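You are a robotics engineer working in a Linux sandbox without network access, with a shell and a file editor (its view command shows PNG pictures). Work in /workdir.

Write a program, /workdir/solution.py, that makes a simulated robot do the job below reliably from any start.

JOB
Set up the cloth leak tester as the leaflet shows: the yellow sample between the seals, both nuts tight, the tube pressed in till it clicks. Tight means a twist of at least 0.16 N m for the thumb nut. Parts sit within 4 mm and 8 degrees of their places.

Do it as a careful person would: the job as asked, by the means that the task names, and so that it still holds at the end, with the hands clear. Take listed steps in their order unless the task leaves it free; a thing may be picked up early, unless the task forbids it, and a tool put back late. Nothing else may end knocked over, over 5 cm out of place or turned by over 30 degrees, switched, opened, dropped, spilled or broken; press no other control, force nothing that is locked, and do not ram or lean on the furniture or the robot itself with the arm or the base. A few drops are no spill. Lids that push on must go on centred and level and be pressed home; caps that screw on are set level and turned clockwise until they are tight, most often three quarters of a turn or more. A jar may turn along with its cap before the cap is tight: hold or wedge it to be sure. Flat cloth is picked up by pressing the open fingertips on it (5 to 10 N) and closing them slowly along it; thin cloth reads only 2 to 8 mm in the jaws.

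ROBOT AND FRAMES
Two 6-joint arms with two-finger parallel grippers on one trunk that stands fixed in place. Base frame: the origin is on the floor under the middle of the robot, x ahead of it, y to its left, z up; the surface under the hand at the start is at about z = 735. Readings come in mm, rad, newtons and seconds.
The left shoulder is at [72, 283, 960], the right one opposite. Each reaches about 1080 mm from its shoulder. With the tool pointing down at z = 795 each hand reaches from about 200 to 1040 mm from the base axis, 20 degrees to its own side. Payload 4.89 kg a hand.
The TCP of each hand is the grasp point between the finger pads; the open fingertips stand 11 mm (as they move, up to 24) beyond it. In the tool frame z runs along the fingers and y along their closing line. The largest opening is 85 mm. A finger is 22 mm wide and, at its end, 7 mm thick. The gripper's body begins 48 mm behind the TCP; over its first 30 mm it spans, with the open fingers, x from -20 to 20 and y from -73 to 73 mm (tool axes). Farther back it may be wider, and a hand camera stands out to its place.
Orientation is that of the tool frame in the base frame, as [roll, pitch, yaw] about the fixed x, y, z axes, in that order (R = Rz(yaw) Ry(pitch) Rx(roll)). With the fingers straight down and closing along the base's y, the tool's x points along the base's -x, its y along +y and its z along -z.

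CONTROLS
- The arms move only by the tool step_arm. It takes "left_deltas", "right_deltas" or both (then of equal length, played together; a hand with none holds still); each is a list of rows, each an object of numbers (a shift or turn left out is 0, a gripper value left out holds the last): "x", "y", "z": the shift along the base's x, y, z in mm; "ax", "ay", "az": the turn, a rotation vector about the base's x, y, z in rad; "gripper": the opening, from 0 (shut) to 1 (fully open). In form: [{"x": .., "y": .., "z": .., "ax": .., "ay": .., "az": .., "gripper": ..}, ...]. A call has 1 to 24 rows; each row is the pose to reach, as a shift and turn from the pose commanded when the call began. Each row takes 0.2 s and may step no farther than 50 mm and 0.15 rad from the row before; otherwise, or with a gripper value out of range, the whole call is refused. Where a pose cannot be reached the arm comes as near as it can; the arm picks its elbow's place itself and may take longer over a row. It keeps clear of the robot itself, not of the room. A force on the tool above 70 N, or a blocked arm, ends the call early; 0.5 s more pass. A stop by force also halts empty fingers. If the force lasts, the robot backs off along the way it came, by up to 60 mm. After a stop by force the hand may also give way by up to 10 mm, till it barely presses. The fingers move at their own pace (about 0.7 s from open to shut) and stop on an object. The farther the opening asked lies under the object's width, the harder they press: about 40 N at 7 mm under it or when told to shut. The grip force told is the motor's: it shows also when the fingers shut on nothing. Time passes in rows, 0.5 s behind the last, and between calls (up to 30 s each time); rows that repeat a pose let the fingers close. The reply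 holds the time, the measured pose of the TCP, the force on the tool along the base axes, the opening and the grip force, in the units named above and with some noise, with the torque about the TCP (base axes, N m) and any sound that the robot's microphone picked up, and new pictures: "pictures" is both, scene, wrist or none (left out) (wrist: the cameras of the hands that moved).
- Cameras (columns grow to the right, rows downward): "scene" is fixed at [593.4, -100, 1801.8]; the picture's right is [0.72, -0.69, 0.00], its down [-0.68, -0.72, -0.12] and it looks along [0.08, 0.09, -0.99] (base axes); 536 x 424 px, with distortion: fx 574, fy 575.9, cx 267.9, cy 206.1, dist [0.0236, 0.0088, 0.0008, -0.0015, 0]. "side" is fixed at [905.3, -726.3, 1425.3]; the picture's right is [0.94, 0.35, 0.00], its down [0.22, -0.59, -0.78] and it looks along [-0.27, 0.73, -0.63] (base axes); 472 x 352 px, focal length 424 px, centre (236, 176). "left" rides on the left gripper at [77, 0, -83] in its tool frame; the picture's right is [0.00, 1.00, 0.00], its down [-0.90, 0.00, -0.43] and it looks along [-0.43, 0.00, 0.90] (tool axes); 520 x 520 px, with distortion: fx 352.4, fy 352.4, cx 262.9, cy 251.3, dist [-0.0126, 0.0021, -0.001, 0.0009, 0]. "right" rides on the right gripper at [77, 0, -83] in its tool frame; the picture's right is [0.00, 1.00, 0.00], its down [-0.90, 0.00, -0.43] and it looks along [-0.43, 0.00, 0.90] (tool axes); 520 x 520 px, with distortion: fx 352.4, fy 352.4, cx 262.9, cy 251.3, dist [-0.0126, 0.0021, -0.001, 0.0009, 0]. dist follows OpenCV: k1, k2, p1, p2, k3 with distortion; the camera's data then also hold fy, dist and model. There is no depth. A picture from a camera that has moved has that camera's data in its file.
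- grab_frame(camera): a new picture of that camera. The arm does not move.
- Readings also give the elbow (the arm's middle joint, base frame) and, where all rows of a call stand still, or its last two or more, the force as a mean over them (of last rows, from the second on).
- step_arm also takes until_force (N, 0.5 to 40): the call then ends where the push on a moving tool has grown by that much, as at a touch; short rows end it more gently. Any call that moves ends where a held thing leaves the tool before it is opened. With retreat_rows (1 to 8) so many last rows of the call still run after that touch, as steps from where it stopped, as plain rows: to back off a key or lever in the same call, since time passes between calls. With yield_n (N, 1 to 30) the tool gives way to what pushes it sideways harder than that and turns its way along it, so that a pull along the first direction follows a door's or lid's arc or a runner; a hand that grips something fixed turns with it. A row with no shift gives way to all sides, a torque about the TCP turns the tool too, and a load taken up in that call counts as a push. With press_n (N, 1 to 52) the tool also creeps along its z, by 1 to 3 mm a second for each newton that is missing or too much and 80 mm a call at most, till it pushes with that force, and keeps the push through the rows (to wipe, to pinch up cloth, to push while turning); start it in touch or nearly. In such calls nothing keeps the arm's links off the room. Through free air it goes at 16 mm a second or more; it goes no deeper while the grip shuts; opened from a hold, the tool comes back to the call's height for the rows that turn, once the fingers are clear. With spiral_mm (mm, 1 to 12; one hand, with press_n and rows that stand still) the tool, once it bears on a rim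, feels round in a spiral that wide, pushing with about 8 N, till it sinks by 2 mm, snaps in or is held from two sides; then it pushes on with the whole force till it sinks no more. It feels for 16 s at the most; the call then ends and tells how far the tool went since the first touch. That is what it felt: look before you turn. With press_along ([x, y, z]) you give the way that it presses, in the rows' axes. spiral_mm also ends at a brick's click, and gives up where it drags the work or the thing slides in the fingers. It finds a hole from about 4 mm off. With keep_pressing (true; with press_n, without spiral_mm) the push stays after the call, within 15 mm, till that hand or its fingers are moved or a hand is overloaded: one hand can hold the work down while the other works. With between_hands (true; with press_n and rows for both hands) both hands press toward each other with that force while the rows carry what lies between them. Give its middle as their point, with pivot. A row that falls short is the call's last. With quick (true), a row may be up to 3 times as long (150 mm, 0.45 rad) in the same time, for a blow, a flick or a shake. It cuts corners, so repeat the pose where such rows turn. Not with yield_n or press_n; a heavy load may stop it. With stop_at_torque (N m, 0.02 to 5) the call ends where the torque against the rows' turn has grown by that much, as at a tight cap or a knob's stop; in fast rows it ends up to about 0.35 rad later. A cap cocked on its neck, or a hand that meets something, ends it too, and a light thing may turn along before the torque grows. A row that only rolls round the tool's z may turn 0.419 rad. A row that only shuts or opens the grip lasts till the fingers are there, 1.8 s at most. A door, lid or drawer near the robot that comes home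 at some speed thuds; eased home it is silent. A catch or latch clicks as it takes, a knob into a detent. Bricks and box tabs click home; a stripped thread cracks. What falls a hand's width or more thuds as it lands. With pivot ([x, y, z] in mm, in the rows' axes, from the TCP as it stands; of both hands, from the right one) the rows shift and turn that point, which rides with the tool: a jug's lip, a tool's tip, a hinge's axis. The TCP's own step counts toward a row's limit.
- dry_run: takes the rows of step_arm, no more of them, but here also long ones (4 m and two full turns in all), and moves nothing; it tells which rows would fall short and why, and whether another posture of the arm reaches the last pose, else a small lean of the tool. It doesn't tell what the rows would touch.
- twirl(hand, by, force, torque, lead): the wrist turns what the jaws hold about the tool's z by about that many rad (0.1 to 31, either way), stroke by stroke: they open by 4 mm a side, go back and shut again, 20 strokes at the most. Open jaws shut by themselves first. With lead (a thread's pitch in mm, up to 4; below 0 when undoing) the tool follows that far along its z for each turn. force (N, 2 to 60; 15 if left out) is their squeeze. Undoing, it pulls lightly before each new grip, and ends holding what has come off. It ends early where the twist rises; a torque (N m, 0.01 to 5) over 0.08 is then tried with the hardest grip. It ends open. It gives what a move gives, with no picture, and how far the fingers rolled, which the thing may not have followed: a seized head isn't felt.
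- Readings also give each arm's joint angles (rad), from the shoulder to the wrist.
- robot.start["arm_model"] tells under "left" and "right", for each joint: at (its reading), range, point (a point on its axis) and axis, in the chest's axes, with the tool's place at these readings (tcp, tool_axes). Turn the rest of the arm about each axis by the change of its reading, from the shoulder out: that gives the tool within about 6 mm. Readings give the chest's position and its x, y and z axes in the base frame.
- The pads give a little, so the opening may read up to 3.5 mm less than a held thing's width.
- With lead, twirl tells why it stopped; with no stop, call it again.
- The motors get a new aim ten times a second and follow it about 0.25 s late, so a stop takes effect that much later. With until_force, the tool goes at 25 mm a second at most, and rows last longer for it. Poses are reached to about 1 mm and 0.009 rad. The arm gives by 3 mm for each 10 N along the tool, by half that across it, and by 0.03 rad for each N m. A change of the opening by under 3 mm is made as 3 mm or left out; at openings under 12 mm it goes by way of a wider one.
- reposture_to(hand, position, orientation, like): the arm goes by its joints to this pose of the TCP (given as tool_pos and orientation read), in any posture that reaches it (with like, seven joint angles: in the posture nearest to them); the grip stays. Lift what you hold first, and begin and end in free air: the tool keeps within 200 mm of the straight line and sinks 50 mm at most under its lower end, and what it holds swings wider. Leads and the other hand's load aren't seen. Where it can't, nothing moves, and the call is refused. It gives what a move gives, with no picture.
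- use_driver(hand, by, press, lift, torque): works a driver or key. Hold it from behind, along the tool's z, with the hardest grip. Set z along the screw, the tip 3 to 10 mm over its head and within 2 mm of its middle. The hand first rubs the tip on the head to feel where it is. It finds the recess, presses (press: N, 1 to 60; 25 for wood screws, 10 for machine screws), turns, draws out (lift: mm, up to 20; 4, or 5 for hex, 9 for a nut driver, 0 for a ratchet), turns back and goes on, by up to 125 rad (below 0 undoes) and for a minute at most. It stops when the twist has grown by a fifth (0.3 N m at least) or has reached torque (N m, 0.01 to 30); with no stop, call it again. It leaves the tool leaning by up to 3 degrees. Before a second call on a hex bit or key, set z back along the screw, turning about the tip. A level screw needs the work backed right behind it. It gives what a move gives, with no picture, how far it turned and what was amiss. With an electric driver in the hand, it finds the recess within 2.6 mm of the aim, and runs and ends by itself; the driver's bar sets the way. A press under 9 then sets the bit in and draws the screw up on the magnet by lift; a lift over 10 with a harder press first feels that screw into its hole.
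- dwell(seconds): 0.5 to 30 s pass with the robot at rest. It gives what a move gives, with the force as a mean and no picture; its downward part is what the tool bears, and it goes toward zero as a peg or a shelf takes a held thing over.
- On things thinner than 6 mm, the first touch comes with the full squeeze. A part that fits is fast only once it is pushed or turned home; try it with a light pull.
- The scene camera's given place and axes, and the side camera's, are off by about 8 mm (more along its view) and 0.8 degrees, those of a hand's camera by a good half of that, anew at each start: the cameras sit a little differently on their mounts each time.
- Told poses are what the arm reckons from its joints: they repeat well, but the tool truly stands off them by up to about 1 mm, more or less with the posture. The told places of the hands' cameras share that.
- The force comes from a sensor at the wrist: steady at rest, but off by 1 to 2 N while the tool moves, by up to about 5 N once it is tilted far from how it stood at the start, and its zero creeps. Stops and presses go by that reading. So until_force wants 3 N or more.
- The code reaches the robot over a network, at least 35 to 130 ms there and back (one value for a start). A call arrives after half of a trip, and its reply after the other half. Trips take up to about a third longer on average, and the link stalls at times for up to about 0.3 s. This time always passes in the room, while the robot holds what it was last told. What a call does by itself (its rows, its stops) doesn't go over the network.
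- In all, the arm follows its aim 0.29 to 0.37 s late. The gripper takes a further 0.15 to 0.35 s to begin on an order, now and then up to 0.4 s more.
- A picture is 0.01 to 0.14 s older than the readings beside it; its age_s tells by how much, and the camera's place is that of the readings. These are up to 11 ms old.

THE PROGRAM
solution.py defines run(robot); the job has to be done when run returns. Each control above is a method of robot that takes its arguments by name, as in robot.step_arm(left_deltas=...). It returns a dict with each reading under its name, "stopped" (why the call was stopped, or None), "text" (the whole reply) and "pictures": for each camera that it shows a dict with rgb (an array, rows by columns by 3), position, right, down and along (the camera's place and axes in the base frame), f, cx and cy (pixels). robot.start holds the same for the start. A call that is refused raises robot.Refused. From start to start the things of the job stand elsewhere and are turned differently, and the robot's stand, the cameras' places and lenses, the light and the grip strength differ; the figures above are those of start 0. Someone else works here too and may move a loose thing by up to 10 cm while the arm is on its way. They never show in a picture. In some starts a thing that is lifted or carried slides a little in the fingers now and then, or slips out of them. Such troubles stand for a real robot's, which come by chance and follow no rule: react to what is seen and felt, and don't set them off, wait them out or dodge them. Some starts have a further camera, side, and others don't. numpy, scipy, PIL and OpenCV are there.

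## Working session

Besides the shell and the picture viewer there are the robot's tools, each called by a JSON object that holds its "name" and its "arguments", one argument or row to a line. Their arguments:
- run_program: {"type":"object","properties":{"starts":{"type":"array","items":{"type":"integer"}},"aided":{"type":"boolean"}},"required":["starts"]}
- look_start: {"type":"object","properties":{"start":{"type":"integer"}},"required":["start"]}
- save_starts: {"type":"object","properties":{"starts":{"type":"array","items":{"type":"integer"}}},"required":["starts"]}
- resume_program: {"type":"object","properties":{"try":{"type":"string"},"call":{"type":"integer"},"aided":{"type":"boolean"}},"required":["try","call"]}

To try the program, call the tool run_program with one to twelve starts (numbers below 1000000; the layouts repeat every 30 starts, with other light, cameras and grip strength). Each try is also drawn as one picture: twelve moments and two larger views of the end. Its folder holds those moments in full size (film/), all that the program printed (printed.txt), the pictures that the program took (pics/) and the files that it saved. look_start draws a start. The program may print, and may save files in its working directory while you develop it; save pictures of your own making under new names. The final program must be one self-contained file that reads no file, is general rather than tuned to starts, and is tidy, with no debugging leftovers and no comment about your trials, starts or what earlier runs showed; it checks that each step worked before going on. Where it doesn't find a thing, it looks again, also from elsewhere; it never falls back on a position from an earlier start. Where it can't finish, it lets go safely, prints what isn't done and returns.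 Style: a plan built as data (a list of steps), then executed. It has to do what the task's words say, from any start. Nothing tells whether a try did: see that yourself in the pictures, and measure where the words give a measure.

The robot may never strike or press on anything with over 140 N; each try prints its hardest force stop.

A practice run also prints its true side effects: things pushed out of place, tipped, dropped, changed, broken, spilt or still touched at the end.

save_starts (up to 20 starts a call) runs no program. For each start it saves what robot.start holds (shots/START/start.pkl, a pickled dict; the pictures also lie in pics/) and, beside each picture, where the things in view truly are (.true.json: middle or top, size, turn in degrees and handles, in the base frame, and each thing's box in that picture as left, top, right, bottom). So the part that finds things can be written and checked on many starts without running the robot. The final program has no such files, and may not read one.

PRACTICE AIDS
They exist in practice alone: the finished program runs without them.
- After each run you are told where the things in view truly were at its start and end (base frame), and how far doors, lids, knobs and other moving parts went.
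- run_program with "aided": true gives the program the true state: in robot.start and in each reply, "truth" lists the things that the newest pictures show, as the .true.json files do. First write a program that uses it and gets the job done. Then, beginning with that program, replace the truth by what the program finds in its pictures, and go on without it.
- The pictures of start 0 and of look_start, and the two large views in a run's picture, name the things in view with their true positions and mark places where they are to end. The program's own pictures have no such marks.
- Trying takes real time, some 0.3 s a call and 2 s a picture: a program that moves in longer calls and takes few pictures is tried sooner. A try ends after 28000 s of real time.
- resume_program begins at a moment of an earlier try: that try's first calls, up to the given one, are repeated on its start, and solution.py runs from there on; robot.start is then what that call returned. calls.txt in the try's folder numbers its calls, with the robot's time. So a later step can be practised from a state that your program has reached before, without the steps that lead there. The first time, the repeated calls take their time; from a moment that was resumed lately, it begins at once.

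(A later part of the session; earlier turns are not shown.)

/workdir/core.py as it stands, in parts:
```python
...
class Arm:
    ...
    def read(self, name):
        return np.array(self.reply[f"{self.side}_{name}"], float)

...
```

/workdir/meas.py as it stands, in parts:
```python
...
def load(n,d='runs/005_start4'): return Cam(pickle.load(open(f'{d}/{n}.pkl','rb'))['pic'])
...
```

```bash
cd /workdir && cat src/60_arm.py src/65_grasp.py
```

```text
# ------------------------------------------------------------------------------------------ motion

TUCKED = np.array([0, -0.5, 1.9, 1.4, PI / 2, 0])
PARKED = np.array([-1.75, -0.1, 0.95, 0.85, PI / 2, 0])
HEADROOM = 165      # the empty hand stays this high over the board, clear even of what was moved unseen
FELL_SHORT = "the arm fell short"
LOW_CARRY = 50      # a part is carried this low where the way is clear, so that it cannot fall far


def pointing(yaw, tilt=0):
    """Fingers down and leaning by `tilt` toward the heading `yaw`, with the camera behind them."""
    return spun(Z, yaw) @ spun(Y, -tilt) @ DOWN


def blend(start, end, shares):
    shares = np.asarray(shares)[:, None]
    rotation = turn(shares * turn_of(end[:3, :3] @ start[:3, :3].T)) @ start[:3, :3]
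    return frame(start[:3, 3] + shares * (end[:3, 3] - start[:3, 3]), rotation)


def eased(length):
    """Shares of a way of so many full rows, with gentle first and last rows."""
    speeds = np.ones(int(np.ceil(length)) + 2)
    speeds[[0, -2, -1]] = 0.5, 0.5, 0.2
    speeds = np.r_[speeds, [0.15]]
    return np.cumsum(speeds) / speeds.sum()


def through(poses, pace):
    """Rows that lead from the first pose through the others, by at most `pace` mm a row."""
    legs = []
    for start, end in zip(poses, poses[1:]):
        distance, angle = apart(start, end)
        count = max(int(np.ceil(max(distance / pace, angle / 0.05) - 0.05)), 1)
        legs.append(blend(start, end, np.arange(1, count + 1) / count))
    return np.concatenate(legs)


class Arm:
    """One arm with its gripper and camera. Every move starts from the pose that was last measured."""

    def __init__(self, robot, side, world):
        self.robot, self.side, self.world = robot, side, world
        self.reply = robot.start
        self.linkage = Linkage(robot.start["arm_model"][side], np.array(robot.start["chest position"]))
        self.mount = np.eye(4)
        self.load = None        # the thing in the fingers, with its pose in the tool frame
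        self.is_calibrated, self.is_fit = False, True
        _, (centres,), radii = self.linkage.forward(PARKED[None])
        balls = [*zip(centres, radii + 30), (self.linkage.shoulder, 130)]
        mirrored = Shape([barrel(r, z - r, z + r, x=x, y=-y) for (x, y, z), r in balls])
        self.neighbour = Thing("parked arm", mirrored, np.eye(4))

    def read(self, name):
        return np.array(self.reply[f"{self.side}_{name}"], float)

    @property
    def pose(self):
        return frame(self.read("tool_pos"), Rotation.from_euler("xyz", self.read("orientation")).as_matrix())

    @property
    def joints(self):
        return np.delete(self.read("joint angles"), 2)

    @property
    def opening(self):
        return int(np.clip(np.round(self.read("width")), 0, FULL_OPENING))

    @property
    def held(self):
        return self.load.at(self.pose @ self.load.pose)

    @property
    def is_gripping(self):
        return self.read("grasp_force") > 2

    def command(self, control, **arguments):
        try:
            self.reply = getattr(self.robot, control)(**arguments)
        except self.robot.Refused as refusal:
            raise Trouble(f"{control} was refused: {refusal}") from refusal
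        self.world.sounds += [line for line in self.reply["text"].splitlines() if line.startswith("heard")]
        if self.load and (not self.is_gripping or "left the tool" in (self.reply["stopped"] or "")):
            dropped, self.load = self.held, None
            self.world.lose(dropped)
            raise Trouble(f"the {dropped.name} slipped out of the fingers")
        return self.reply

    def rows(self, poses, opening=None):
        here, rows = self.pose, []
        for pose in poses:
            change = np.r_[pose[:3, 3] - here[:3, 3], turn_of(pose[:3, :3] @ here[:3, :3].T)]
            rows.append(dict(zip(("x", "y", "z", "ax", "ay", "az"), map(float, change))))
            if opening is not None:
                rows[-1]["gripper"] = float(np.clip(opening / FULL_OPENING, 0, 1))
        return {f"{self.side}_deltas": rows}

    def play(self, poses, opening=None, **options):
        """Runs through the poses. Tells why it stopped early, if it did."""
        for part in np.array_split(poses, -(-len(poses) // 24)):
            if self.command("step_arm", **self.rows(part, opening), **options)["stopped"]:
                return self.reply["stopped"]
            if "press_n" not in options and apart(self.pose, part[-1])[0] > 9:
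                return FELL_SHORT
        return None

    def glide(self, pose, pace=25, opening=None, **options):
        """Goes straight to the pose, by at most `pace` mm a row. Tells why it stopped early, if it did."""
        distance, angle = apart(self.pose, pose)
        return self.play(blend(self.pose, pose, eased(max(distance / pace, angle / 0.1))), opening, **options)

    def rest(self, opening=None, rows=3, **options):
        """Stands still, so that the arm settles and the fingers get to their opening."""
        return self.play([self.pose] * rows, opening, **options)

    def rise(self, height):
        """Goes straight up by that much, or as far as the arm reaches."""
        poses = shifted(self.pose, np.outer(np.linspace(0, height, 13), Z))
        return self.glide(poses[max(np.append(self.linkage.joints(poses)[1], False).argmin() - 1, 0)], 10)

    def look(self):
        self.rest(rows=1, pictures="wrist")
        fingers = Thing("fingers", finger_shape(self.opening), self.pose)
        return View(self.reply["pictures"][self.side], self.world.board, self.mount, self.pose, fingers)

    def gaps(self, joints, opening, obstacles, load=None, reach=30):
        """For each row of joint angles, the gaps from the balls of arm, hand and load to the obstacles."""
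        tools, centres, radii = self.linkage.forward(joints)
        balls = hand_balls(int(opening))
        if load is not None:
            hull = carry(load.pose, load.shape.hull)
            balls = np.vstack([balls, np.c_[hull, np.zeros(len(hull))]])
        centres, radii = np.concatenate([centres, carry(tools, balls[:, :3])], 1), np.r_[radii, balls[:, 3]]
        gaps = np.full(centres.shape[:2], float(reach))
        radii = np.broadcast_to(radii, gaps.shape)
        for thing in [*obstacles, self.neighbour]:
            near = thing.is_near(centres, radii + reach)
            gaps[near] = np.minimum(gaps[near], thing.distance(centres[near]) - radii[near])
        return gaps, radii[0]

    def rate(self, lanes, openings, obstacles):
        """What it costs to lead the hand along each lane of poses; infinite where that cannot be done."""
        joints, within = self.linkage.joints(lanes.reshape(-1, 4, 4))
        joints, costs = joints.reshape(len(lanes), -1, 6), np.full(len(lanes), np.inf)
        able = within.reshape(len(lanes), -1).all(1) & (np.ptp(joints, axis=1).max(1) < 1)
        if able.any():
            joints = joints[able]
            strain = np.maximum(0.6 - joints[..., 2].min(1), 0) + np.maximum(np.abs(joints[:, 0, 5]) - 2.6, 0) / 2
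            strain += 0.9 * angle_between(lanes[able, 0, :3, 2], -Z) ** 3
            costs[able] = strain + 0.03 * np.abs(joints[:, -1] - self.joints).max(1)
            for miss in self.world.misses:
                change = np.abs(inverse(miss) @ lanes[:, 0])
                costs += 0.3 * ((norm(change[:, :3, 3]) < 15) & (change[:, 1, 1] > 0.85) & (change[:, 2, 2] > 0.97))
            for opening, stops in zip(openings, (joints, joints[:, :1])):
                gaps, radii = self.gaps(stops.reshape(-1, 6), opening, obstacles, reach=16)
                gaps = gaps.reshape(len(joints), -1, len(radii)).min(1)
                crowding = np.exp(-np.maximum(gaps, 0) / np.where(radii > 0, 5, 1.5))
                costs[able] += np.where(gaps.min(1) > 0.5, 0.15 * crowding.max(1) + 0.002 * crowding.sum(1), np.inf)
        return costs

    def climb(self, joints, height, draw_in=0):
        """Joint angles that lead straight up until hand and load are that high, and then toward the shoulder."""
        pose = self.linkage.forward(joints[None])[0][0]
        points = hand_balls(0)[:, :3]
        if self.load:
            points = np.vstack([points, carry(self.load.pose, self.load.shape.hull)])
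        inward = unit((self.linkage.shoulder - pose[:3, 3]) * (1, 1, 0))
        ups = np.linspace(0, max(height - carry(pose, points)[:, 2].min(), 0), 7)[1:]
        steps = [joints]
        for up, least in [(up, 0) for up in ups] + [(ups[-1], least) for least in range(50, draw_in, 50)]:
            choices, within = self.linkage.joints(shifted(pose, up * Z + np.outer(np.arange(least, 300, 5), inward)))
            steps += list(choices[within & (np.abs(choices[:, 5] - joints[5]) < 1)][:1])
        return steps

    def route(self, goal, opening):
        """Joint angles, close together, that lead to the goal over whatever is or may be on the table."""
        start, board = self.linkage.joints(self.pose[None])[0][0], self.world.board[2, 3]
        heights = board + np.arange(LOW_CARRY if self.load else HEADROOM, 480, 30)
        tucks = [TUCKED + end * (1, 0, 0, 0, 0, 1) for end in (start, goal)]
        routes = [[start, goal]] if apart(*self.linkage.forward(np.array([start, goal]))[0])[0] < 60 else []
        if np.abs([start, goal] - PARKED).max(1).min() > 0.1:
            routes += [self.climb(start, height) + self.climb(goal, height)[::-1] for height in heights]
        if self.load:       # it may have been taken from under the tester's plates
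            asides, within = self.linkage.joints(shifted(self.pose, 50 * spun(Z, span(PI, PI / 4)[1:])[:, :3, 0]))
            descent = self.climb(goal, board + 150)[::-1]
            routes += [[start] + self.climb(aside, board + 150) + descent for aside in asides[within]]
        routes += [self.climb(start, board + 270, draw_in) + tucks + self.climb(goal, board + 270, draw_in)[::-1]
                   for draw_in in (0, 200)]
        obstacles = self.world.obstacles(self.load and self.load.name)
        best = (-FAR, None)
        for route in routes:
            legs = zip(route, route[1:])
            path = np.vstack([np.linspace(a, b, 2 + int(np.abs(a - b).max() / 0.015)) for a, b in legs])
            gaps = self.gaps(path, opening, obstacles, self.load)[0].min(1)
            gone = np.r_[0, np.cumsum(np.abs(np.diff(path, axis=0)).max(1))]
            wanted = np.minimum(22, np.minimum(gaps[0] - 2 + 40 * gone, gaps[-1] - 2 + 40 * (gone[-1] - gone)))
            if (gaps - wanted).min() >= 0:
                return path
            if gaps.min() > min(3, gaps[0] - 2, gaps[-1] - 2):
                best = max(best, ((gaps - wanted).min(), path), key=lambda pair: pair[0])
        if best[1] is None:
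            raise NoWay("there is no clear way for the arm")
        return best[1]

    def travel(self, goal, opening=None):
        """Goes through free air to a tool pose or to joint angles."""
        if goal.ndim == 2:
            (goal,), (within,) = self.linkage.joints(goal[None])
            if not within:
                raise NoWay("a pose is out of reach")
        path = self.route(goal, max(self.opening, opening or 0))
        poses = self.linkage.forward(path)[0]
        distances, angles = apart(poses[1:], poses[:-1])
        lengths = np.r_[0, np.cumsum(np.maximum(distances / (20 if self.load else 42), angles / 0.125) + 1e-9)]
        path = np.stack([np.interp(eased(lengths[-1]) * lengths[-1], lengths, joint) for joint in path.T], 1)
        stopped = self.play(self.linkage.forward(path)[0], opening)
        if stopped == FELL_SHORT:
            raise NoWay(stopped)
        if stopped:
            raise Trouble(f"the arm was stopped on its way: {stopped}")

    def convey(self, goal):
        """Carries the load to a tool pose: as far as it can low and over bare board, and only then up and in."""
        start, end = self.held.middle, self.load.at(goal @ self.load.pose).middle
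        low = self.world.board[2, 3] + LOW_CARRY - carry(goal @ self.load.pose, self.load.shape.hull)[:, 2].min()
        shifts = grid(span(150, 30), span(150, 30), [min(low, 0)])
        corners, risk = [start, end + shifts, end + shifts * (1, 1, 0), end], 0
        for a, b, weight in zip(corners, corners[1:], (1, 2, 2)):
            room = self.world.room(np.linspace(a + 0 * b, b + 0 * a, 20), self.load.name) - self.load.shape.half[1]
            risk = risk + weight * norm(b - a) * (1 + 5 * np.clip(1.3 - room / 35, 0, 1).mean(0))
        gates, within = self.linkage.joints(shifted(goal, shifts))
        within &= self.gaps(gates, self.opening, self.world.obstacles(self.load.name), self.load)[0].min(1) > 22
        best = np.where(within, risk, np.inf).argmin()
        if within[best] and norm(end - start) > 130 and norm(shifts[best]) > 40:
            with suppress(NoWay):
                self.travel(gates[best])
        self.travel(goal)

    def outlook(self, target, distance, wish):
        """Joint angles at which the camera looks at the target, turned as nearly as wished as it can be."""
        tools = pointing(*grid(np.radians(np.arange(0, 360, 10)), np.radians(np.arange(-40, 51, 5))).T)
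        tools[:, :3, 3] = target - carry(tools @ CAMERA, [distance * unit(np.array([0, -0.15, 1]))])[:, 0]
        joints, within = self.linkage.joints(tools)
        costs = apart(tools, wish)[1] + 0.02 * np.abs(joints - self.joints).max(1)
        choices = joints[[i for i in np.argsort(costs) if within[i]][:200]]
        if len(choices):
            choices = choices[self.gaps(choices, FULL_OPENING, self.world.obstacles())[0].min(1) > 25]
        if not len(choices):
            raise NoWay("the camera cannot be brought there")
        return choices[0]


# ------------------------------------------------------------------------------------------ grasps

LIFT = 32           # takes any part clear of its holder
FLATTEST = 1.27     # rad by which the hand may lean


@dataclass(eq=False)
class Hold:
    """A way to hold a shape: the tool's pose in the shape's frame."""
    tool: np.ndarray
    cost: float


@lru_cache(maxsize=None)
def holds(shape):
    """The holds across a shape's y, best first: upright, deep and on the middle of the pads."""
    low, high = shape.grip[1:]
    pad = grid(np.linspace(-11, 11, 89), [0], fingertip(shape.held_width) - np.linspace(0, 20, 81))
    found = []
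    asides = (0, 5, -5, 9, -9) if shape.round else (0, 20, -20, 40, -40)
    for tilt, (rank, tip), aside in product(np.radians(range(-90, 91, 10)), enumerate(shape.tips), asides):
        points = carry(pointing(0, tilt), pad)
        rise = tip - points[:, 2].min()
        touching = points[(points[:, 2] + rise >= low) & (points[:, 2] + rise <= high)]
        offset = aside - touching[:, 0].mean()
        contact = touching[np.abs(touching[:, 0] + offset) < (0.3 if shape.round else FAR), 2]
        if len(contact) and np.ptp(contact) >= min(0.45 * (high - low), 9):
            cost = shape.lean * abs(tilt) + 0.3 * rank + 0.9 * abs(aside) / max(asides)
            found.append(Hold(shifted(pointing(0, tilt), (offset, 0, rise)), cost))
    if shape.fallen and not shape.reversible:
        overturn = frame((low + high) * Z, turn(PI * Y))
        found += [Hold(overturn @ hold.tool, hold.cost) for hold in found]
    return sorted(found, key=lambda hold: hold.cost)


def alike(shape, pose):
    """The poses in which the shape lies just as it does in this one."""
    count = 24 if shape.round else 2
    poses = pose @ spun(Z, np.arange(count) * 2 * PI / count)
    return np.concatenate([poses, poses @ frame(shape.height * Z, turn(PI * Y))]) if shape.reversible else poses


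def squared(thing, board):
    """The thing's pose, spun about its own axis if it is round, so that its y is level."""
    axis = thing.pose[:3, 2]
    if not thing.shape.round:
        return thing.pose
    side = unit(np.cross(Z, axis)) if abs(axis[2]) < 0.998 else board[:3, 1]
    front = unit(np.cross(side, axis))
    return frame(thing.pose[:3, 3], np.c_[front, np.cross(axis, front), axis])


def lanes(tools, rise, back=0):
    """For each tool pose the way out: straight up by `rise`, then back along the fingers."""
    ups = np.r_[0, np.linspace(6, rise, 1 + int(rise / 14))]
    stops = [shifted(tools, up * Z) for up in ups]
    return np.stack(stops + [stops[-1] @ frame(-share * back * Z) for share in (0.5, 1) if back], -3)


@dataclass(eq=False)
class Way:
    """A way for the hand to get at a thing, or to put it down."""
    pose: np.ndarray        # the thing's pose
    lane: np.ndarray        # tool poses, from the one at the thing outward
    opening: float
    cost: float


def within_lean(poses, tool):
    return poses[angle_between((poses @ tool)[:, :3, 2], -Z) < FLATTEST]


def best_way(arm, thing, poses, tool, rise, back=0):
    """The best way to come at the thing, in one of these poses, with the tool at `tool` in its frame."""
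    width = thing.shape.grip[0]
    poses = within_lean(poses, tool)
    ways = lanes(poses @ tool, rise, back)
    obstacles = arm.world.obstacles(thing.name)
    for room, extra in ((14, 0), (7, 0.3)) if len(poses) else ():
        costs = arm.rate(ways, (width + room, thing.shape.held_width), obstacles) + extra
        for i in np.argsort(costs)[:np.count_nonzero(costs < np.inf)][:4]:
            if arm.rate(ways[i:i + 1], [width + room], [thing.at(poses[i])])[0] < np.inf:
                return Way(poses[i], ways[i], width + room, costs[i])
    return None


def plan_grasp(arm, thing, goals, rise):
    """The way to take the thing with which it can best be put in one of the goal poses."""
    poses, best, enough = alike(thing.shape, squared(thing, arm.world.board)), None, np.inf
    for hold in holds(thing.shape):
        least = best.cost if best else np.inf
        if hold.cost > min(enough, least - 0.3):
            break
        take = len(within_lean(goals, hold.tool)) and best_way(arm, thing, poses, hold.tool, LIFT, 60)
        put = take and hold.cost + take.cost < least and best_way(arm, thing, goals, hold.tool, rise)
        if put and hold.cost + take.cost + put.cost < least:
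            best = replace(take, cost=hold.cost + take.cost + put.cost)
            enough = min(enough, hold.cost + take.cost + 0.25)
    return best


def plan_rest(arm):
    """The way to put the load down on a free place of the board: upright if it can be, else as it comes."""
    world, load = arm.world, arm.load
    balls, tool = hand_balls(int(load.shape.held_width)), inverse(load.pose)
    rests = world.rests(load.shape, sorted((0, *(tilt for tilt in load.shape.fallen if tilt > 0.5))), 1)
    for rest, most in [(rest, 8) for rest in rests] + [(load.shape.grounded(DOWN @ load.pose), FAR)]:
        overhang = 1.5 - (carry(rest @ tool, balls[:, :3])[:, 2] - balls[:, 3]).min()
        for fall in (0, overhang) if 0 < overhang < most else (0,):
            way = best_way(arm, load, shifted(world.free_rests(load, rest), fall * Z), tool, 40)
            if way:
                return way
    return None


def plan_press(arm, tube, opening=14):
    """The way to set both fingertips on the tube's rim."""
    yaws, tilts = grid(np.radians(np.arange(0, 360, 15)), span(0.5, 0.1)).T
    tips = np.c_[11 * np.sign(tilts), 0 * tilts, np.full(len(tilts), fingertip(opening))]
    rim = carry(tube.pose, [tube.shape.height * Z])[0]
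    ways = lanes(shifted(pointing(yaws, tilts) @ frame(-tips), rim), 15)
    costs = arm.rate(ways, [opening], arm.world.obstacles(tube.name)) + 3 * np.abs(tilts)
    return Way(tube.pose, ways[costs.argmin()], opening, costs.min()) if costs.min() < np.inf else None
```

```bash
cd /workdir && export OMP_NUM_THREADS=1 && cp core.py core_v9.py && cp core.py solution.py && (timeout 400 python3 fake.py 0 11 25 2>&1 | tail -4); grep -nE "open\(|pickle|truth|import (os|sys)|start [0-9]|TODO|debug" solution.py
```

```text
0 [4, 10] rrrrrrrrrrrrrrrr t475 [5]
11 [4, 10] rrrrrrrrrrrrrrrr t478 [5]
25 [4, 10] rrrrlllllllllllr t544 [5, 7]
821:        """How far the thing reaches into the board or the table; in truth it cannot."""
```

{"name": "run_program", "arguments": {
  "starts": [360,362,365,366,367,370,374,376,377,379,380,382]
}}

```text
start 360: the program ran to its end; ended at 1041 s after 287 calls; force stops 0; side effects: none; picture: runs/038_start360/film.png
truly, at the start (base frame, mm): drip cup middle [687.0, -201.0, 769.0], turned -49.0 degrees; leg sleeve middle [541.0, 340.0, 773.0], turned 136.0 degrees; leg sleeve middle [518.0, 40.0, 773.0], turned 30.0 degrees; well plate middle [576.0, 124.0, 769.0], turned -45.0 degrees; seal ring middle [700.0, 148.0, 757.0], turned -45.0 degrees; seal ring middle [640.0, 209.0, 757.0], turned -45.0 degrees; cloth sample hoop middle [580.0, 269.0, 758.0], turned -45.0 degrees; clamp plate middle [902.0, -202.0, 766.0], turned -45.0 degrees; funnel middle [979.0, -154.0, 776.0], turned 134.0 degrees; thumb nut middle [771.0, -226.0, 753.0], turned 158.0 degrees; thumb nut middle [831.0, -286.0, 753.0], turned -45.0 degrees; sight tube middle [937.0, -81.0, 821.0], turned -45.0 degrees
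truly, at the end (base frame, mm): drip cup middle [753.0, -26.0, 785.0], turned -3.0 degrees; leg sleeve middle [795.0, -66.0, 789.0], turned 106.0 degrees; leg sleeve middle [712.0, 16.0, 789.0], turned -16.0 degrees; well plate middle [753.0, -25.0, 832.0], turned -45.0 degrees; seal ring middle [753.0, -25.0, 828.0], turned -75.0 degrees; seal ring middle [753.0, -25.0, 843.0], turned -75.0 degrees; cloth sample hoop middle [753.0, -25.0, 835.0], turned -120.0 degrees; clamp plate middle [753.0, -25.0, 858.0], turned -45.0 degrees; funnel middle [753.0, -24.0, 1013.0], turned 119.0 degrees; thumb nut middle [712.0, 16.0, 862.0], turned 22.0 degrees; thumb nut middle [794.0, -66.0, 862.0], turned 166.0 degrees; sight tube middle [753.0, -25.0, 930.0], turned -15.0 degrees

start 362: the program ran to its end; ended at 1163 s after 332 calls; force stops 0; side effects: none; picture: runs/038_start362/film.png
truly, at the start (base frame, mm): drip cup middle [640.0, -125.0, 769.0], turned -139.0 degrees; leg sleeve middle [751.0, -144.0, 773.0], turned 113.0 degrees; leg sleeve middle [551.0, -62.0, 773.0], turned -165.0 degrees; well plate middle [647.0, 53.0, 769.0], turned -45.0 degrees; seal ring middle [771.0, 78.0, 757.0], turned -45.0 degrees; seal ring middle [711.0, 138.0, 757.0], turned -45.0 degrees; cloth sample hoop middle [651.0, 198.0, 758.0], turned -45.0 degrees; clamp plate middle [972.0, -272.0, 766.0], turned -45.0 degrees; funnel middle [915.0, -25.0, 776.0], turned -138.0 degrees; thumb nut middle [852.0, -308.0, 753.0], turned -45.0 degrees; thumb nut middle [902.0, -357.0, 753.0], turned -45.0 degrees; sight tube middle [1008.0, -152.0, 821.0], turned -45.0 degrees
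truly, at the end (base frame, mm): drip cup middle [822.0, -98.0, 785.0], turned -150.0 degrees; leg sleeve middle [781.0, -56.0, 789.0], turned 95.0 degrees; leg sleeve middle [862.0, -140.0, 789.0], turned 151.0 degrees; well plate middle [821.0, -98.0, 832.0], turned -46.0 degrees; seal ring middle [822.0, -98.0, 843.0], turned -76.0 degrees; seal ring middle [822.0, -99.0, 828.0], turned -75.0 degrees; cloth sample hoop middle [822.0, -98.0, 835.0], turned -121.0 degrees; clamp plate middle [821.0, -98.0, 858.0], turned -45.0 degrees; funnel middle [821.0, -98.0, 1013.0], turned -157.0 degrees; thumb nut middle [781.0, -57.0, 862.0], turned -177.0 degrees; thumb nut middle [862.0, -139.0, 862.0], turned 134.0 degrees; sight tube middle [821.0, -98.0, 930.0], turned -76.0 degrees
truly, parts that move: door turns from 0 (shut) to 100 (open) degrees: 0 at the start, 0 to 0 on the way, 0 at the end
Trouble: the cup is not between the fingers

start 365: the program ran to its end; ended at 1020 s after 288 calls; force stops 0; side effects: none; picture: runs/038_start365/film.png
truly, at the start (base frame, mm): drip cup middle [920.0, -42.0, 769.0], turned -33.0 degrees; leg sleeve middle [755.0, -197.0, 773.0], turned 116.0 degrees; leg sleeve middle [694.0, -37.0, 773.0], turned -145.0 degrees; well plate middle [647.0, 53.0, 769.0], turned -45.0 degrees; seal ring middle [771.0, 78.0, 757.0], turned -45.0 degrees; seal ring middle [711.0, 138.0, 757.0], turned -45.0 degrees; cloth sample hoop middle [651.0, 198.0, 758.0], turned -45.0 degrees; clamp plate middle [972.0, -272.0, 766.0], turned -45.0 degrees; funnel middle [940.0, -446.0, 776.0], turned 135.0 degrees; thumb nut middle [852.0, -308.0, 753.0], turned -45.0 degrees; thumb nut middle [902.0, -357.0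, 753.0], turned -45.0 degrees; sight tube middle [1008.0, -152.0, 821.0], turned -45.0 degrees; grey work board middle [810.0, -110.0, 753.0], turned -45.0 degrees; tester base middle [824.0, -95.0, 807.0], turned -45.0 degrees
truly, at the end (base frame, mm): drip cup middle [825.0, -96.0, 785.0], turned 42.0 degrees; leg sleeve middle [783.0, -54.0, 789.0], turned 98.0 degrees; leg sleeve middle [865.0, -137.0, 789.0], turned 174.0 degrees; well plate middle [824.0, -96.0, 832.0], turned -45.0 degrees; seal ring middle [824.0, -96.0, 843.0], turned -76.0 degrees; seal ring middle [825.0, -96.0, 828.0], turned -75.0 degrees; cloth sample hoop middle [825.0, -96.0, 835.0], turned -120.0 degrees; clamp plate middle [824.0, -96.0, 858.0], turned -45.0 degrees; funnel middle [825.0, -96.0, 1013.0], turned 135.0 degrees; thumb nut middle [783.0, -54.0, 862.0], turned 153.0 degrees; thumb nut middle [865.0, -137.0, 862.0], turned -176.0 degrees; sight tube middle [824.0, -96.0, 930.0], turned 0.0 degrees
truly, parts that move: door turns from 0 (shut) to 100 (open) degrees: 0 at the start, 0 to 0 on the way, 0 at the end

start 366: the program ran to its end; ended at 1116 s after 334 calls; force stops 0; side effects: none; picture: runs/038_start366/film.png
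truly, at the start (base frame, mm): drip cup middle [566.0, -95.0, 769.0], turned 75.0 degrees; leg sleeve middle [653.0, -124.0, 773.0], turned -87.0 degrees; leg sleeve middle [524.0, -377.0, 773.0], turned -168.0 degrees; well plate middle [495.0, -270.0, 769.0], turned -90.0 degrees; seal ring middle [600.0, -340.0, 757.0], turned -90.0 degrees; seal ring middle [600.0, -255.0, 757.0], turned -90.0 degrees; cloth sample hoop middle [600.0, -170.0, 758.0], turned -90.0 degrees; clamp plate middle [495.0, -730.0, 766.0], turned -90.0 degrees; funnel middle [552.0, -864.0, 776.0], turned -23.0 degrees; thumb nut middle [404.0, -687.0, 753.0], turned 1.0 degrees; thumb nut middle [385.0, -740.0, 753.0], turned -90.0 degrees; sight tube middle [605.0, -670.0, 821.0], turned -90.0 degrees; tester base middle [515.0, -500.0, 807.0], turned -90.0 degrees; grey work board middle [495.0, -500.0, 753.0], turned -90.0 degrees; tester leaflet middle [770.0, -500.0, 868.0], turned -90.0 degrees
truly, at the end (base frame, mm): drip cup middle [515.0, -500.0, 785.0], turned 45.0 degrees; leg sleeve middle [516.0, -557.0, 789.0], turned -116.0 degrees; leg sleeve middle [515.0, -442.0, 789.0], turned 178.0 degrees; well plate middle [515.0, -500.0, 832.0], turned -89.0 degrees; seal ring middle [514.0, -500.0, 828.0], turned -120.0 degrees; seal ring middle [515.0, -501.0, 843.0], turned -120.0 degrees; cloth sample hoop middle [515.0, -501.0, 835.0], turned -165.0 degrees; clamp plate middle [515.0, -500.0, 858.0], turned -89.0 degrees; funnel middle [515.0, -501.0, 1013.0], turned -22.0 degrees; thumb nut middle [515.0, -442.0, 862.0], turned -131.0 degrees; thumb nut middle [515.0, -558.0, 862.0], turned 139.0 degrees; sight tube middle [515.0, -500.0, 930.0], turned -48.0 degrees
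Trouble: the nut 2 slipped out of the fingers
Trouble: the tube slipped out of the fingers

start 367: the program ran to its end; ended at 1103 s after 322 calls; force stops 0; side effects: none; picture: runs/038_start367/film.png
truly, at the start (base frame, mm): drip cup middle [624.0, -104.0, 769.0], turned -54.0 degrees; leg sleeve middle [673.0, -233.0, 773.0], turned -43.0 degrees; leg sleeve middle [528.0, -6.0, 773.0], turned -18.0 degrees; well plate middle [647.0, -18.0, 769.0], turned -45.0 degrees; seal ring middle [771.0, 7.0, 757.0], turned -45.0 degrees; seal ring middle [711.0, 67.0, 757.0], turned -45.0 degrees; cloth sample hoop middle [651.0, 127.0, 758.0], turned -45.0 degrees; clamp plate middle [972.0, -343.0, 766.0], turned -45.0 degrees; funnel middle [1056.0, -440.0, 776.0], turned -32.0 degrees; thumb nut middle [842.0, -374.0, 753.0], turned -55.0 degrees; thumb nut middle [902.0, -428.0, 753.0], turned -45.0 degrees; sight tube middle [1008.0, -223.0, 821.0], turned -45.0 degrees; grey work board middle [810.0, -180.0, 753.0], turned -45.0 degrees; tester base middle [824.0, -166.0, 807.0], turned -45.0 degrees
truly, at the end (base frame, mm): drip cup middle [824.0, -166.0, 785.0], turned -24.0 degrees; leg sleeve middle [783.0, -125.0, 789.0], turned -8.0 degrees; leg sleeve middle [864.0, -207.0, 789.0], turned 9.0 degrees; well plate middle [823.0, -166.0, 832.0], turned -45.0 degrees; seal ring middle [824.0, -166.0, 843.0], turned -75.0 degrees; seal ring middle [824.0, -167.0, 828.0], turned -77.0 degrees; cloth sample hoop middle [824.0, -167.0, 835.0], turned -98.0 degrees; clamp plate middle [824.0, -167.0, 858.0], turned -45.0 degrees; funnel middle [823.0, -166.0, 1013.0], turned -75.0 degrees; thumb nut middle [783.0, -125.0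, 862.0], turned 138.0 degrees; thumb nut middle [865.0, -207.0, 862.0], turned 153.0 degrees; sight tube middle [824.0, -167.0, 930.0], turned -64.0 degrees
truly, parts that move: door turns from 0 (shut) to 100 (open) degrees: 0 at the start, 0 to 0 on the way, 0 at the end
Trouble: the hoop slipped out of the fingers

start 370: the program ran to its end; ended at 1122 s after 318 calls; force stops 0; side effects: none; picture: runs/038_start370/film.png
truly, at the start (base frame, mm): drip cup middle [499.0, 146.0, 769.0], turned -92.0 degrees; leg sleeve middle [707.0, -206.0, 773.0], turned 82.0 degrees; leg sleeve middle [651.0, -87.0, 773.0], turned 63.0 degrees; well plate middle [612.0, 18.0, 769.0], turned -45.0 degrees; seal ring middle [735.0, 42.0, 757.0], turned -45.0 degrees; seal ring middle [675.0, 103.0, 757.0], turned -45.0 degrees; cloth sample hoop middle [615.0, 163.0, 758.0], turned -45.0 degrees; clamp plate middle [937.0, -308.0, 766.0], turned -45.0 degrees; funnel middle [1047.0, -298.0, 776.0], turned -165.0 degrees; thumb nut middle [817.0, -343.0, 753.0], turned -45.0 degrees; thumb nut middle [855.0, -381.0, 753.0], turned -145.0 degrees; sight tube middle [972.0, -187.0, 821.0], turned -45.0 degrees; tester base middle [788.0, -131.0, 807.0], turned -45.0 degrees; grey work board middle [774.0, -145.0, 753.0], turned -45.0 degrees
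truly, at the end (base frame, mm): drip cup middle [789.0, -130.0, 785.0], turned -76.0 degrees; leg sleeve middle [747.0, -89.0, 789.0], turned 112.0 degrees; leg sleeve middle [829.0, -172.0, 789.0], turned 21.0 degrees; well plate middle [789.0, -131.0, 832.0], turned -45.0 degrees; seal ring middle [790.0, -132.0, 843.0], turned -75.0 degrees; seal ring middle [789.0, -132.0, 828.0], turned -75.0 degrees; cloth sample hoop middle [789.0, -132.0, 835.0], turned -120.0 degrees; clamp plate middle [789.0, -130.0, 858.0], turned -45.0 degrees; funnel middle [789.0, -130.0, 1013.0], turned -162.0 degrees; thumb nut middle [747.0, -90.0, 862.0], turned -178.0 degrees; thumb nut middle [829.0, -172.0, 862.0], turned 117.0 degrees; sight tube middle [789.0, -130.0, 930.0], turned -14.0 degrees
truly, parts that move: door turns from 0 (shut) to 100 (open) degrees: 0 at the start, 0 to 0 on the way, 0 at the end
Trouble: the funnel is not between the fingers
Trouble: the funnel is not where it was

start 374: the program ran to its end; ended at 1153 s after 337 calls; force stops 0; side effects: none; picture: runs/038_start374/film.png
truly, at the start (base frame, mm): drip cup middle [527.0, 326.0, 769.0], turned -69.0 degrees; leg sleeve middle [448.0, 73.0, 773.0], turned 48.0 degrees; leg sleeve middle [626.0, -134.0, 773.0], turned -31.0 degrees; well plate middle [576.0, 124.0, 769.0], turned -45.0 degrees; seal ring middle [700.0, 148.0, 757.0], turned -45.0 degrees; seal ring middle [640.0, 209.0, 757.0], turned -45.0 degrees; cloth sample hoop middle [580.0, 269.0, 758.0], turned -45.0 degrees; clamp plate middle [902.0, -202.0, 766.0], turned -45.0 degrees; funnel middle [974.0, -134.0, 776.0], turned 51.0 degrees; thumb nut middle [781.0, -237.0, 753.0], turned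 -45.0 degrees; thumb nut middle [831.0, -286.0, 753.0], turned -45.0 degrees; sight tube middle [937.0, -81.0, 821.0], turned -45.0 degrees; tester base middle [753.0, -25.0, 807.0], turned -45.0 degrees; grey work board middle [739.0, -39.0, 753.0], turned -45.0 degrees
truly, at the end (base frame, mm): drip cup middle [753.0, -25.0, 785.0], turned -114.0 degrees; leg sleeve middle [794.0, -66.0, 789.0], turned 4.0 degrees; leg sleeve middle [712.0, 17.0, 789.0], turned 6.0 degrees; well plate middle [753.0, -24.0, 832.0], turned -45.0 degrees; seal ring middle [754.0, -24.0, 843.0], turned -75.0 degrees; seal ring middle [754.0, -24.0, 828.0], turned -77.0 degrees; cloth sample hoop middle [754.0, -24.0, 835.0], turned -122.0 degrees; clamp plate middle [753.0, -25.0, 858.0], turned -46.0 degrees; funnel middle [753.0, -25.0, 1013.0], turned 90.0 degrees; thumb nut middle [712.0, 16.0, 862.0], turned 153.0 degrees; thumb nut middle [794.0, -66.0, 862.0], turned 170.0 degrees; sight tube middle [753.0, -25.0, 930.0], turned -15.0 degrees

start 376: the program ran to its end; ended at 1011 s after 290 calls; force stops 0; side effects: none; picture: runs/038_start376/film.png
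truly, at the start (base frame, mm): drip cup middle [309.0, -190.0, 769.0], turned 75.0 degrees; leg sleeve middle [291.0, -408.0, 773.0], turned 122.0 degrees; leg sleeve middle [349.0, -444.0, 773.0], turned 92.0 degrees; well plate middle [445.0, -270.0, 769.0], turned -90.0 degrees; seal ring middle [550.0, -340.0, 757.0], turned -90.0 degrees; seal ring middle [550.0, -255.0, 757.0], turned -90.0 degrees; cloth sample hoop middle [550.0, -170.0, 758.0], turned -90.0 degrees; clamp plate middle [445.0, -730.0, 766.0], turned -90.0 degrees; funnel middle [586.0, -807.0, 776.0], turned 165.0 degrees; thumb nut middle [364.0, -660.0, 753.0], turned -94.0 degrees; thumb nut middle [348.0, -751.0, 753.0], turned 116.0 degrees; sight tube middle [555.0, -670.0, 821.0], turned -90.0 degrees; tester base middle [465.0, -500.0, 807.0], turned -90.0 degrees; grey work board middle [445.0, -500.0, 753.0], turned -90.0 degrees; tester leaflet middle [725.0, -521.0, 868.0], turned -90.0 degrees
truly, at the end (base frame, mm): drip cup middle [465.0, -501.0, 785.0], turned 74.0 degrees; leg sleeve middle [465.0, -441.0, 789.0], turned 114.0 degrees; leg sleeve middle [465.0, -558.0, 789.0], turned 60.0 degrees; well plate middle [465.0, -500.0, 832.0], turned -90.0 degrees; seal ring middle [465.0, -501.0, 843.0], turned -120.0 degrees; seal ring middle [465.0, -500.0, 828.0], turned -120.0 degrees; cloth sample hoop middle [465.0, -500.0, 835.0], turned -165.0 degrees; clamp plate middle [466.0, -501.0, 858.0], turned -90.0 degrees; funnel middle [465.0, -501.0, 1013.0], turned 150.0 degrees; thumb nut middle [465.0, -442.0, 862.0], turned 148.0 degrees; thumb nut middle [465.0, -558.0, 862.0], turned -65.0 degrees; sight tube middle [466.0, -501.0, 930.0], turned -104.0 degrees

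start 377: the program ran to its end; ended at 1063 s after 293 calls; force stops 0; side effects: none; picture: runs/038_start377/film.png
truly, at the start (base frame, mm): drip cup middle [339.0, -277.0, 769.0], turned -33.0 degrees; leg sleeve middle [284.0, -521.0, 773.0], turned 7.0 degrees; leg sleeve middle [558.0, -161.0, 773.0], turned 0.0 degrees; well plate middle [445.0, -320.0, 769.0], turned -90.0 degrees; seal ring middle [550.0, -390.0, 757.0], turned -90.0 degrees; seal ring middle [550.0, -305.0, 757.0], turned -90.0 degrees; cloth sample hoop middle [550.0, -220.0, 758.0], turned -90.0 degrees; clamp plate middle [445.0, -780.0, 766.0], turned -90.0 degrees; funnel middle [555.0, -867.0, 776.0], turned 22.0 degrees; thumb nut middle [335.0, -720.0, 753.0], turned -90.0 degrees; thumb nut middle [349.0, -771.0, 753.0], turned 163.0 degrees; sight tube middle [555.0, -720.0, 821.0], turned -90.0 degrees
truly, at the end (base frame, mm): drip cup middle [465.0, -550.0, 785.0], turned -64.0 degrees; leg sleeve middle [465.0, -492.0, 789.0], turned 6.0 degrees; leg sleeve middle [464.0, -608.0, 789.0], turned 1.0 degrees; well plate middle [465.0, -551.0, 832.0], turned -90.0 degrees; seal ring middle [465.0, -551.0, 843.0], turned -120.0 degrees; seal ring middle [465.0, -551.0, 828.0], turned -119.0 degrees; cloth sample hoop middle [465.0, -551.0, 835.0], turned -165.0 degrees; clamp plate middle [465.0, -551.0, 858.0], turned -90.0 degrees; funnel middle [465.0, -551.0, 1013.0], turned 6.0 degrees; thumb nut middle [465.0, -492.0, 862.0], turned 136.0 degrees; thumb nut middle [465.0, -608.0, 862.0], turned -11.0 degrees; sight tube middle [465.0, -551.0, 930.0], turned -61.0 degrees

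start 379: the program ran to its end; ended at 1074 s after 301 calls; force stops 0; side effects: none; picture: runs/038_start379/film.png
truly, at the start (base frame, mm): drip cup middle [522.0, -6.0, 769.0], turned 70.0 degrees; leg sleeve middle [674.0, -226.0, 762.0], turned 57.0 degrees; leg sleeve middle [575.0, -84.0, 773.0], turned -128.0 degrees; well plate middle [612.0, 88.0, 769.0], turned -45.0 degrees; seal ring middle [735.0, 113.0, 757.0], turned -45.0 degrees; seal ring middle [675.0, 173.0, 757.0], turned -45.0 degrees; cloth sample hoop middle [615.0, 233.0, 758.0], turned -45.0 degrees; clamp plate middle [937.0, -237.0, 766.0], turned -45.0 degrees; funnel middle [1032.0, -323.0, 776.0], turned -176.0 degrees; thumb nut middle [817.0, -272.0, 753.0], turned -45.0 degrees; thumb nut middle [866.0, -322.0, 753.0], turned -45.0 degrees; sight tube middle [972.0, -117.0, 821.0], turned -45.0 degrees; tester base middle [788.0, -60.0, 807.0], turned -45.0 degrees; grey work board middle [774.0, -74.0, 753.0], turned -45.0 degrees
truly, at the end (base frame, mm): drip cup middle [789.0, -60.0, 785.0], turned 101.0 degrees; leg sleeve middle [829.0, -101.0, 789.0], turned 29.0 degrees; leg sleeve middle [747.0, -19.0, 789.0], turned -142.0 degrees; well plate middle [788.0, -60.0, 832.0], turned -45.0 degrees; seal ring middle [788.0, -59.0, 843.0], turned -75.0 degrees; seal ring middle [789.0, -60.0, 828.0], turned -75.0 degrees; cloth sample hoop middle [788.0, -60.0, 835.0], turned -120.0 degrees; clamp plate middle [788.0, -59.0, 858.0], turned -45.0 degrees; funnel middle [789.0, -59.0, 1013.0], turned 178.0 degrees; thumb nut middle [747.0, -19.0, 862.0], turned 152.0 degrees; thumb nut middle [829.0, -101.0, 862.0], turned 145.0 degrees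; sight tube middle [788.0, -59.0, 930.0], turned -60.0 degrees
truly, parts that move: door lever turns from 0 (shut) to 40 (open) degrees: -0 at the start, -0 to -0 on the way, -0 at the end; door turns from 0 (shut) to 100 (open) degrees: 0 at the start, 0 to 0 on the way, 0 at the end

start 380: the program ran to its end; ended at 1041 s after 282 calls; force stops 0; side effects: none; picture: runs/038_start380/film.png
truly, at the start (base frame, mm): drip cup middle [456.0, 80.0, 769.0], turned 8.0 degrees; leg sleeve middle [520.0, -81.0, 773.0], turned -100.0 degrees; leg sleeve middle [554.0, -42.0, 773.0], turned -24.0 degrees; well plate middle [612.0, 18.0, 769.0], turned -45.0 degrees; seal ring middle [735.0, 42.0, 757.0], turned -45.0 degrees; seal ring middle [675.0, 103.0, 757.0], turned -45.0 degrees; cloth sample hoop middle [615.0, 163.0, 758.0], turned -45.0 degrees; clamp plate middle [937.0, -308.0, 766.0], turned -45.0 degrees; funnel middle [781.0, -300.0, 776.0], turned 171.0 degrees; thumb nut middle [837.0, -349.0, 753.0], turned 43.0 degrees; thumb nut middle [866.0, -392.0, 753.0], turned -45.0 degrees; sight tube middle [972.0, -187.0, 821.0], turned -45.0 degrees; tester base middle [788.0, -131.0, 807.0], turned -45.0 degrees; grey work board middle [774.0, -145.0, 753.0], turned -45.0 degrees
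truly, at the end (base frame, mm): drip cup middle [789.0, -131.0, 785.0], turned 7.0 degrees; leg sleeve middle [748.0, -89.0, 789.0], turned -76.0 degrees; leg sleeve middle [829.0, -171.0, 789.0], turned -69.0 degrees; well plate middle [788.0, -131.0, 832.0], turned -45.0 degrees; seal ring middle [789.0, -131.0, 843.0], turned -75.0 degrees; seal ring middle [788.0, -132.0, 828.0], turned -70.0 degrees; cloth sample hoop middle [789.0, -132.0, 835.0], turned -120.0 degrees; clamp plate middle [789.0, -131.0, 858.0], turned -45.0 degrees; funnel middle [788.0, -132.0, 1013.0], turned 156.0 degrees; thumb nut middle [748.0, -90.0, 862.0], turned -116.0 degrees; thumb nut middle [829.0, -172.0, 862.0], turned -177.0 degrees; sight tube middle [789.0, -131.0, 930.0], turned -15.0 degrees
truly, parts that move: door turns from 0 (shut) to 100 (open) degrees: 0 at the start, 0 to 0 on the way, 0 at the end

start 382: the program ran to its end; ended at 1002 s after 284 calls; force stops 0; side effects: none; picture: runs/038_start382/film.png
truly, at the start (base frame, mm): drip cup middle [591.0, -88.0, 769.0], turned -59.0 degrees; leg sleeve middle [660.0, -207.0, 773.0], turned 112.0 degrees; leg sleeve middle [564.0, -17.0, 773.0], turned 63.0 degrees; well plate middle [576.0, 53.0, 769.0], turned -45.0 degrees; seal ring middle [700.0, 78.0, 757.0], turned -45.0 degrees; seal ring middle [640.0, 138.0, 757.0], turned -45.0 degrees; cloth sample hoop middle [580.0, 198.0, 758.0], turned -45.0 degrees; clamp plate middle [902.0, -272.0, 766.0], turned -45.0 degrees; funnel middle [1042.0, -276.0, 776.0], turned 7.0 degrees; thumb nut middle [781.0, -308.0, 753.0], turned -45.0 degrees; thumb nut middle [831.0, -357.0, 753.0], turned -45.0 degrees; sight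 tube middle [937.0, -152.0, 821.0], turned -45.0 degrees; grey work board middle [739.0, -110.0, 753.0], turned -45.0 degrees; tester base middle [753.0, -95.0, 807.0], turned -45.0 degrees
truly, at the end (base frame, mm): drip cup middle [753.0, -96.0, 785.0], turned -29.0 degrees; leg sleeve middle [712.0, -55.0, 789.0], turned 142.0 degrees; leg sleeve middle [795.0, -136.0, 789.0], turned 36.0 degrees; well plate middle [753.0, -95.0, 832.0], turned -45.0 degrees; seal ring middle [754.0, -96.0, 843.0], turned -75.0 degrees; seal ring middle [754.0, -96.0, 828.0], turned -75.0 degrees; cloth sample hoop middle [754.0, -96.0, 835.0], turned -120.0 degrees; clamp plate middle [753.0, -96.0, 858.0], turned -45.0 degrees; funnel middle [753.0, -96.0, 1013.0], turned -23.0 degrees; thumb nut middle [712.0, -55.0, 862.0], turned 153.0 degrees; thumb nut middle [794.0, -136.0, 862.0], turned 169.0 degrees; sight tube middle [753.0, -96.0, 930.0], turned -60.0 degrees
truly, parts that move: door turns from 0 (shut) to 100 (open) degrees: 0 at the start, 0 to 0 on the way, 0 at the end
```

```bash
cd /workdir && export OMP_NUM_THREADS=1 && python3 - <<'EOF'
import glob,json,cv2,numpy as np
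for f in sorted(glob.glob('shots/2/pics/*.true.json'))+sorted(glob.glob('shots/2/*.true.json')):
    d=json.load(open(f)); d=d if isinstance(d,list) else d.get('things',d)
    print(f,[ {k:v for k,v in t.items() if k in('name','middle','turn')} for t in d if 'base' in t.get('name','') or 'board' in t.get('name','')])
ims=[]
for r in sorted(glob.glob('runs/038_*')):
    im=cv2.imread(r+'/film.png')[600:1000,60:580].copy()
    cv2.putText(im,r[-3:],(8,22),0,.8,(0,0,255),2); ims.append(im)
    print(r,open(r+'/printed.txt').read().replace('\n','|'))
cv2.imwrite('v/a.png',np.vstack([np.hstack(ims[i:i+4]) for i in (0,4,8)]))
EOF
ls -d runs/*_start2 runs/*_start32 runs/*_start182 runs/*_start62 2>/dev/null
```

```text
shots/2/pics/000_left.true.json [{'name': 'tester base'}]
shots/2/pics/000_right.true.json [{'name': 'tester base'}]
shots/2/pics/000_scene.true.json [{'name': 'tester base'}]
shots/2/pics/000_side.true.json [{'name': 'tester base'}]
runs/038_start360 
runs/038_start362 Trouble: the cup is not between the fingers|
runs/038_start365 
runs/038_start366 Trouble: the nut 2 slipped out of the fingers|Trouble: the tube slipped out of the fingers|
runs/038_start367 Trouble: the hoop slipped out of the fingers|
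runs/038_start370 Trouble: the funnel is not between the fingers|Trouble: the funnel is not where it was|
runs/038_start374 
runs/038_start376 
runs/038_start377 
runs/038_start379 
runs/038_start380 
runs/038_start382 
runs/024_start182
```

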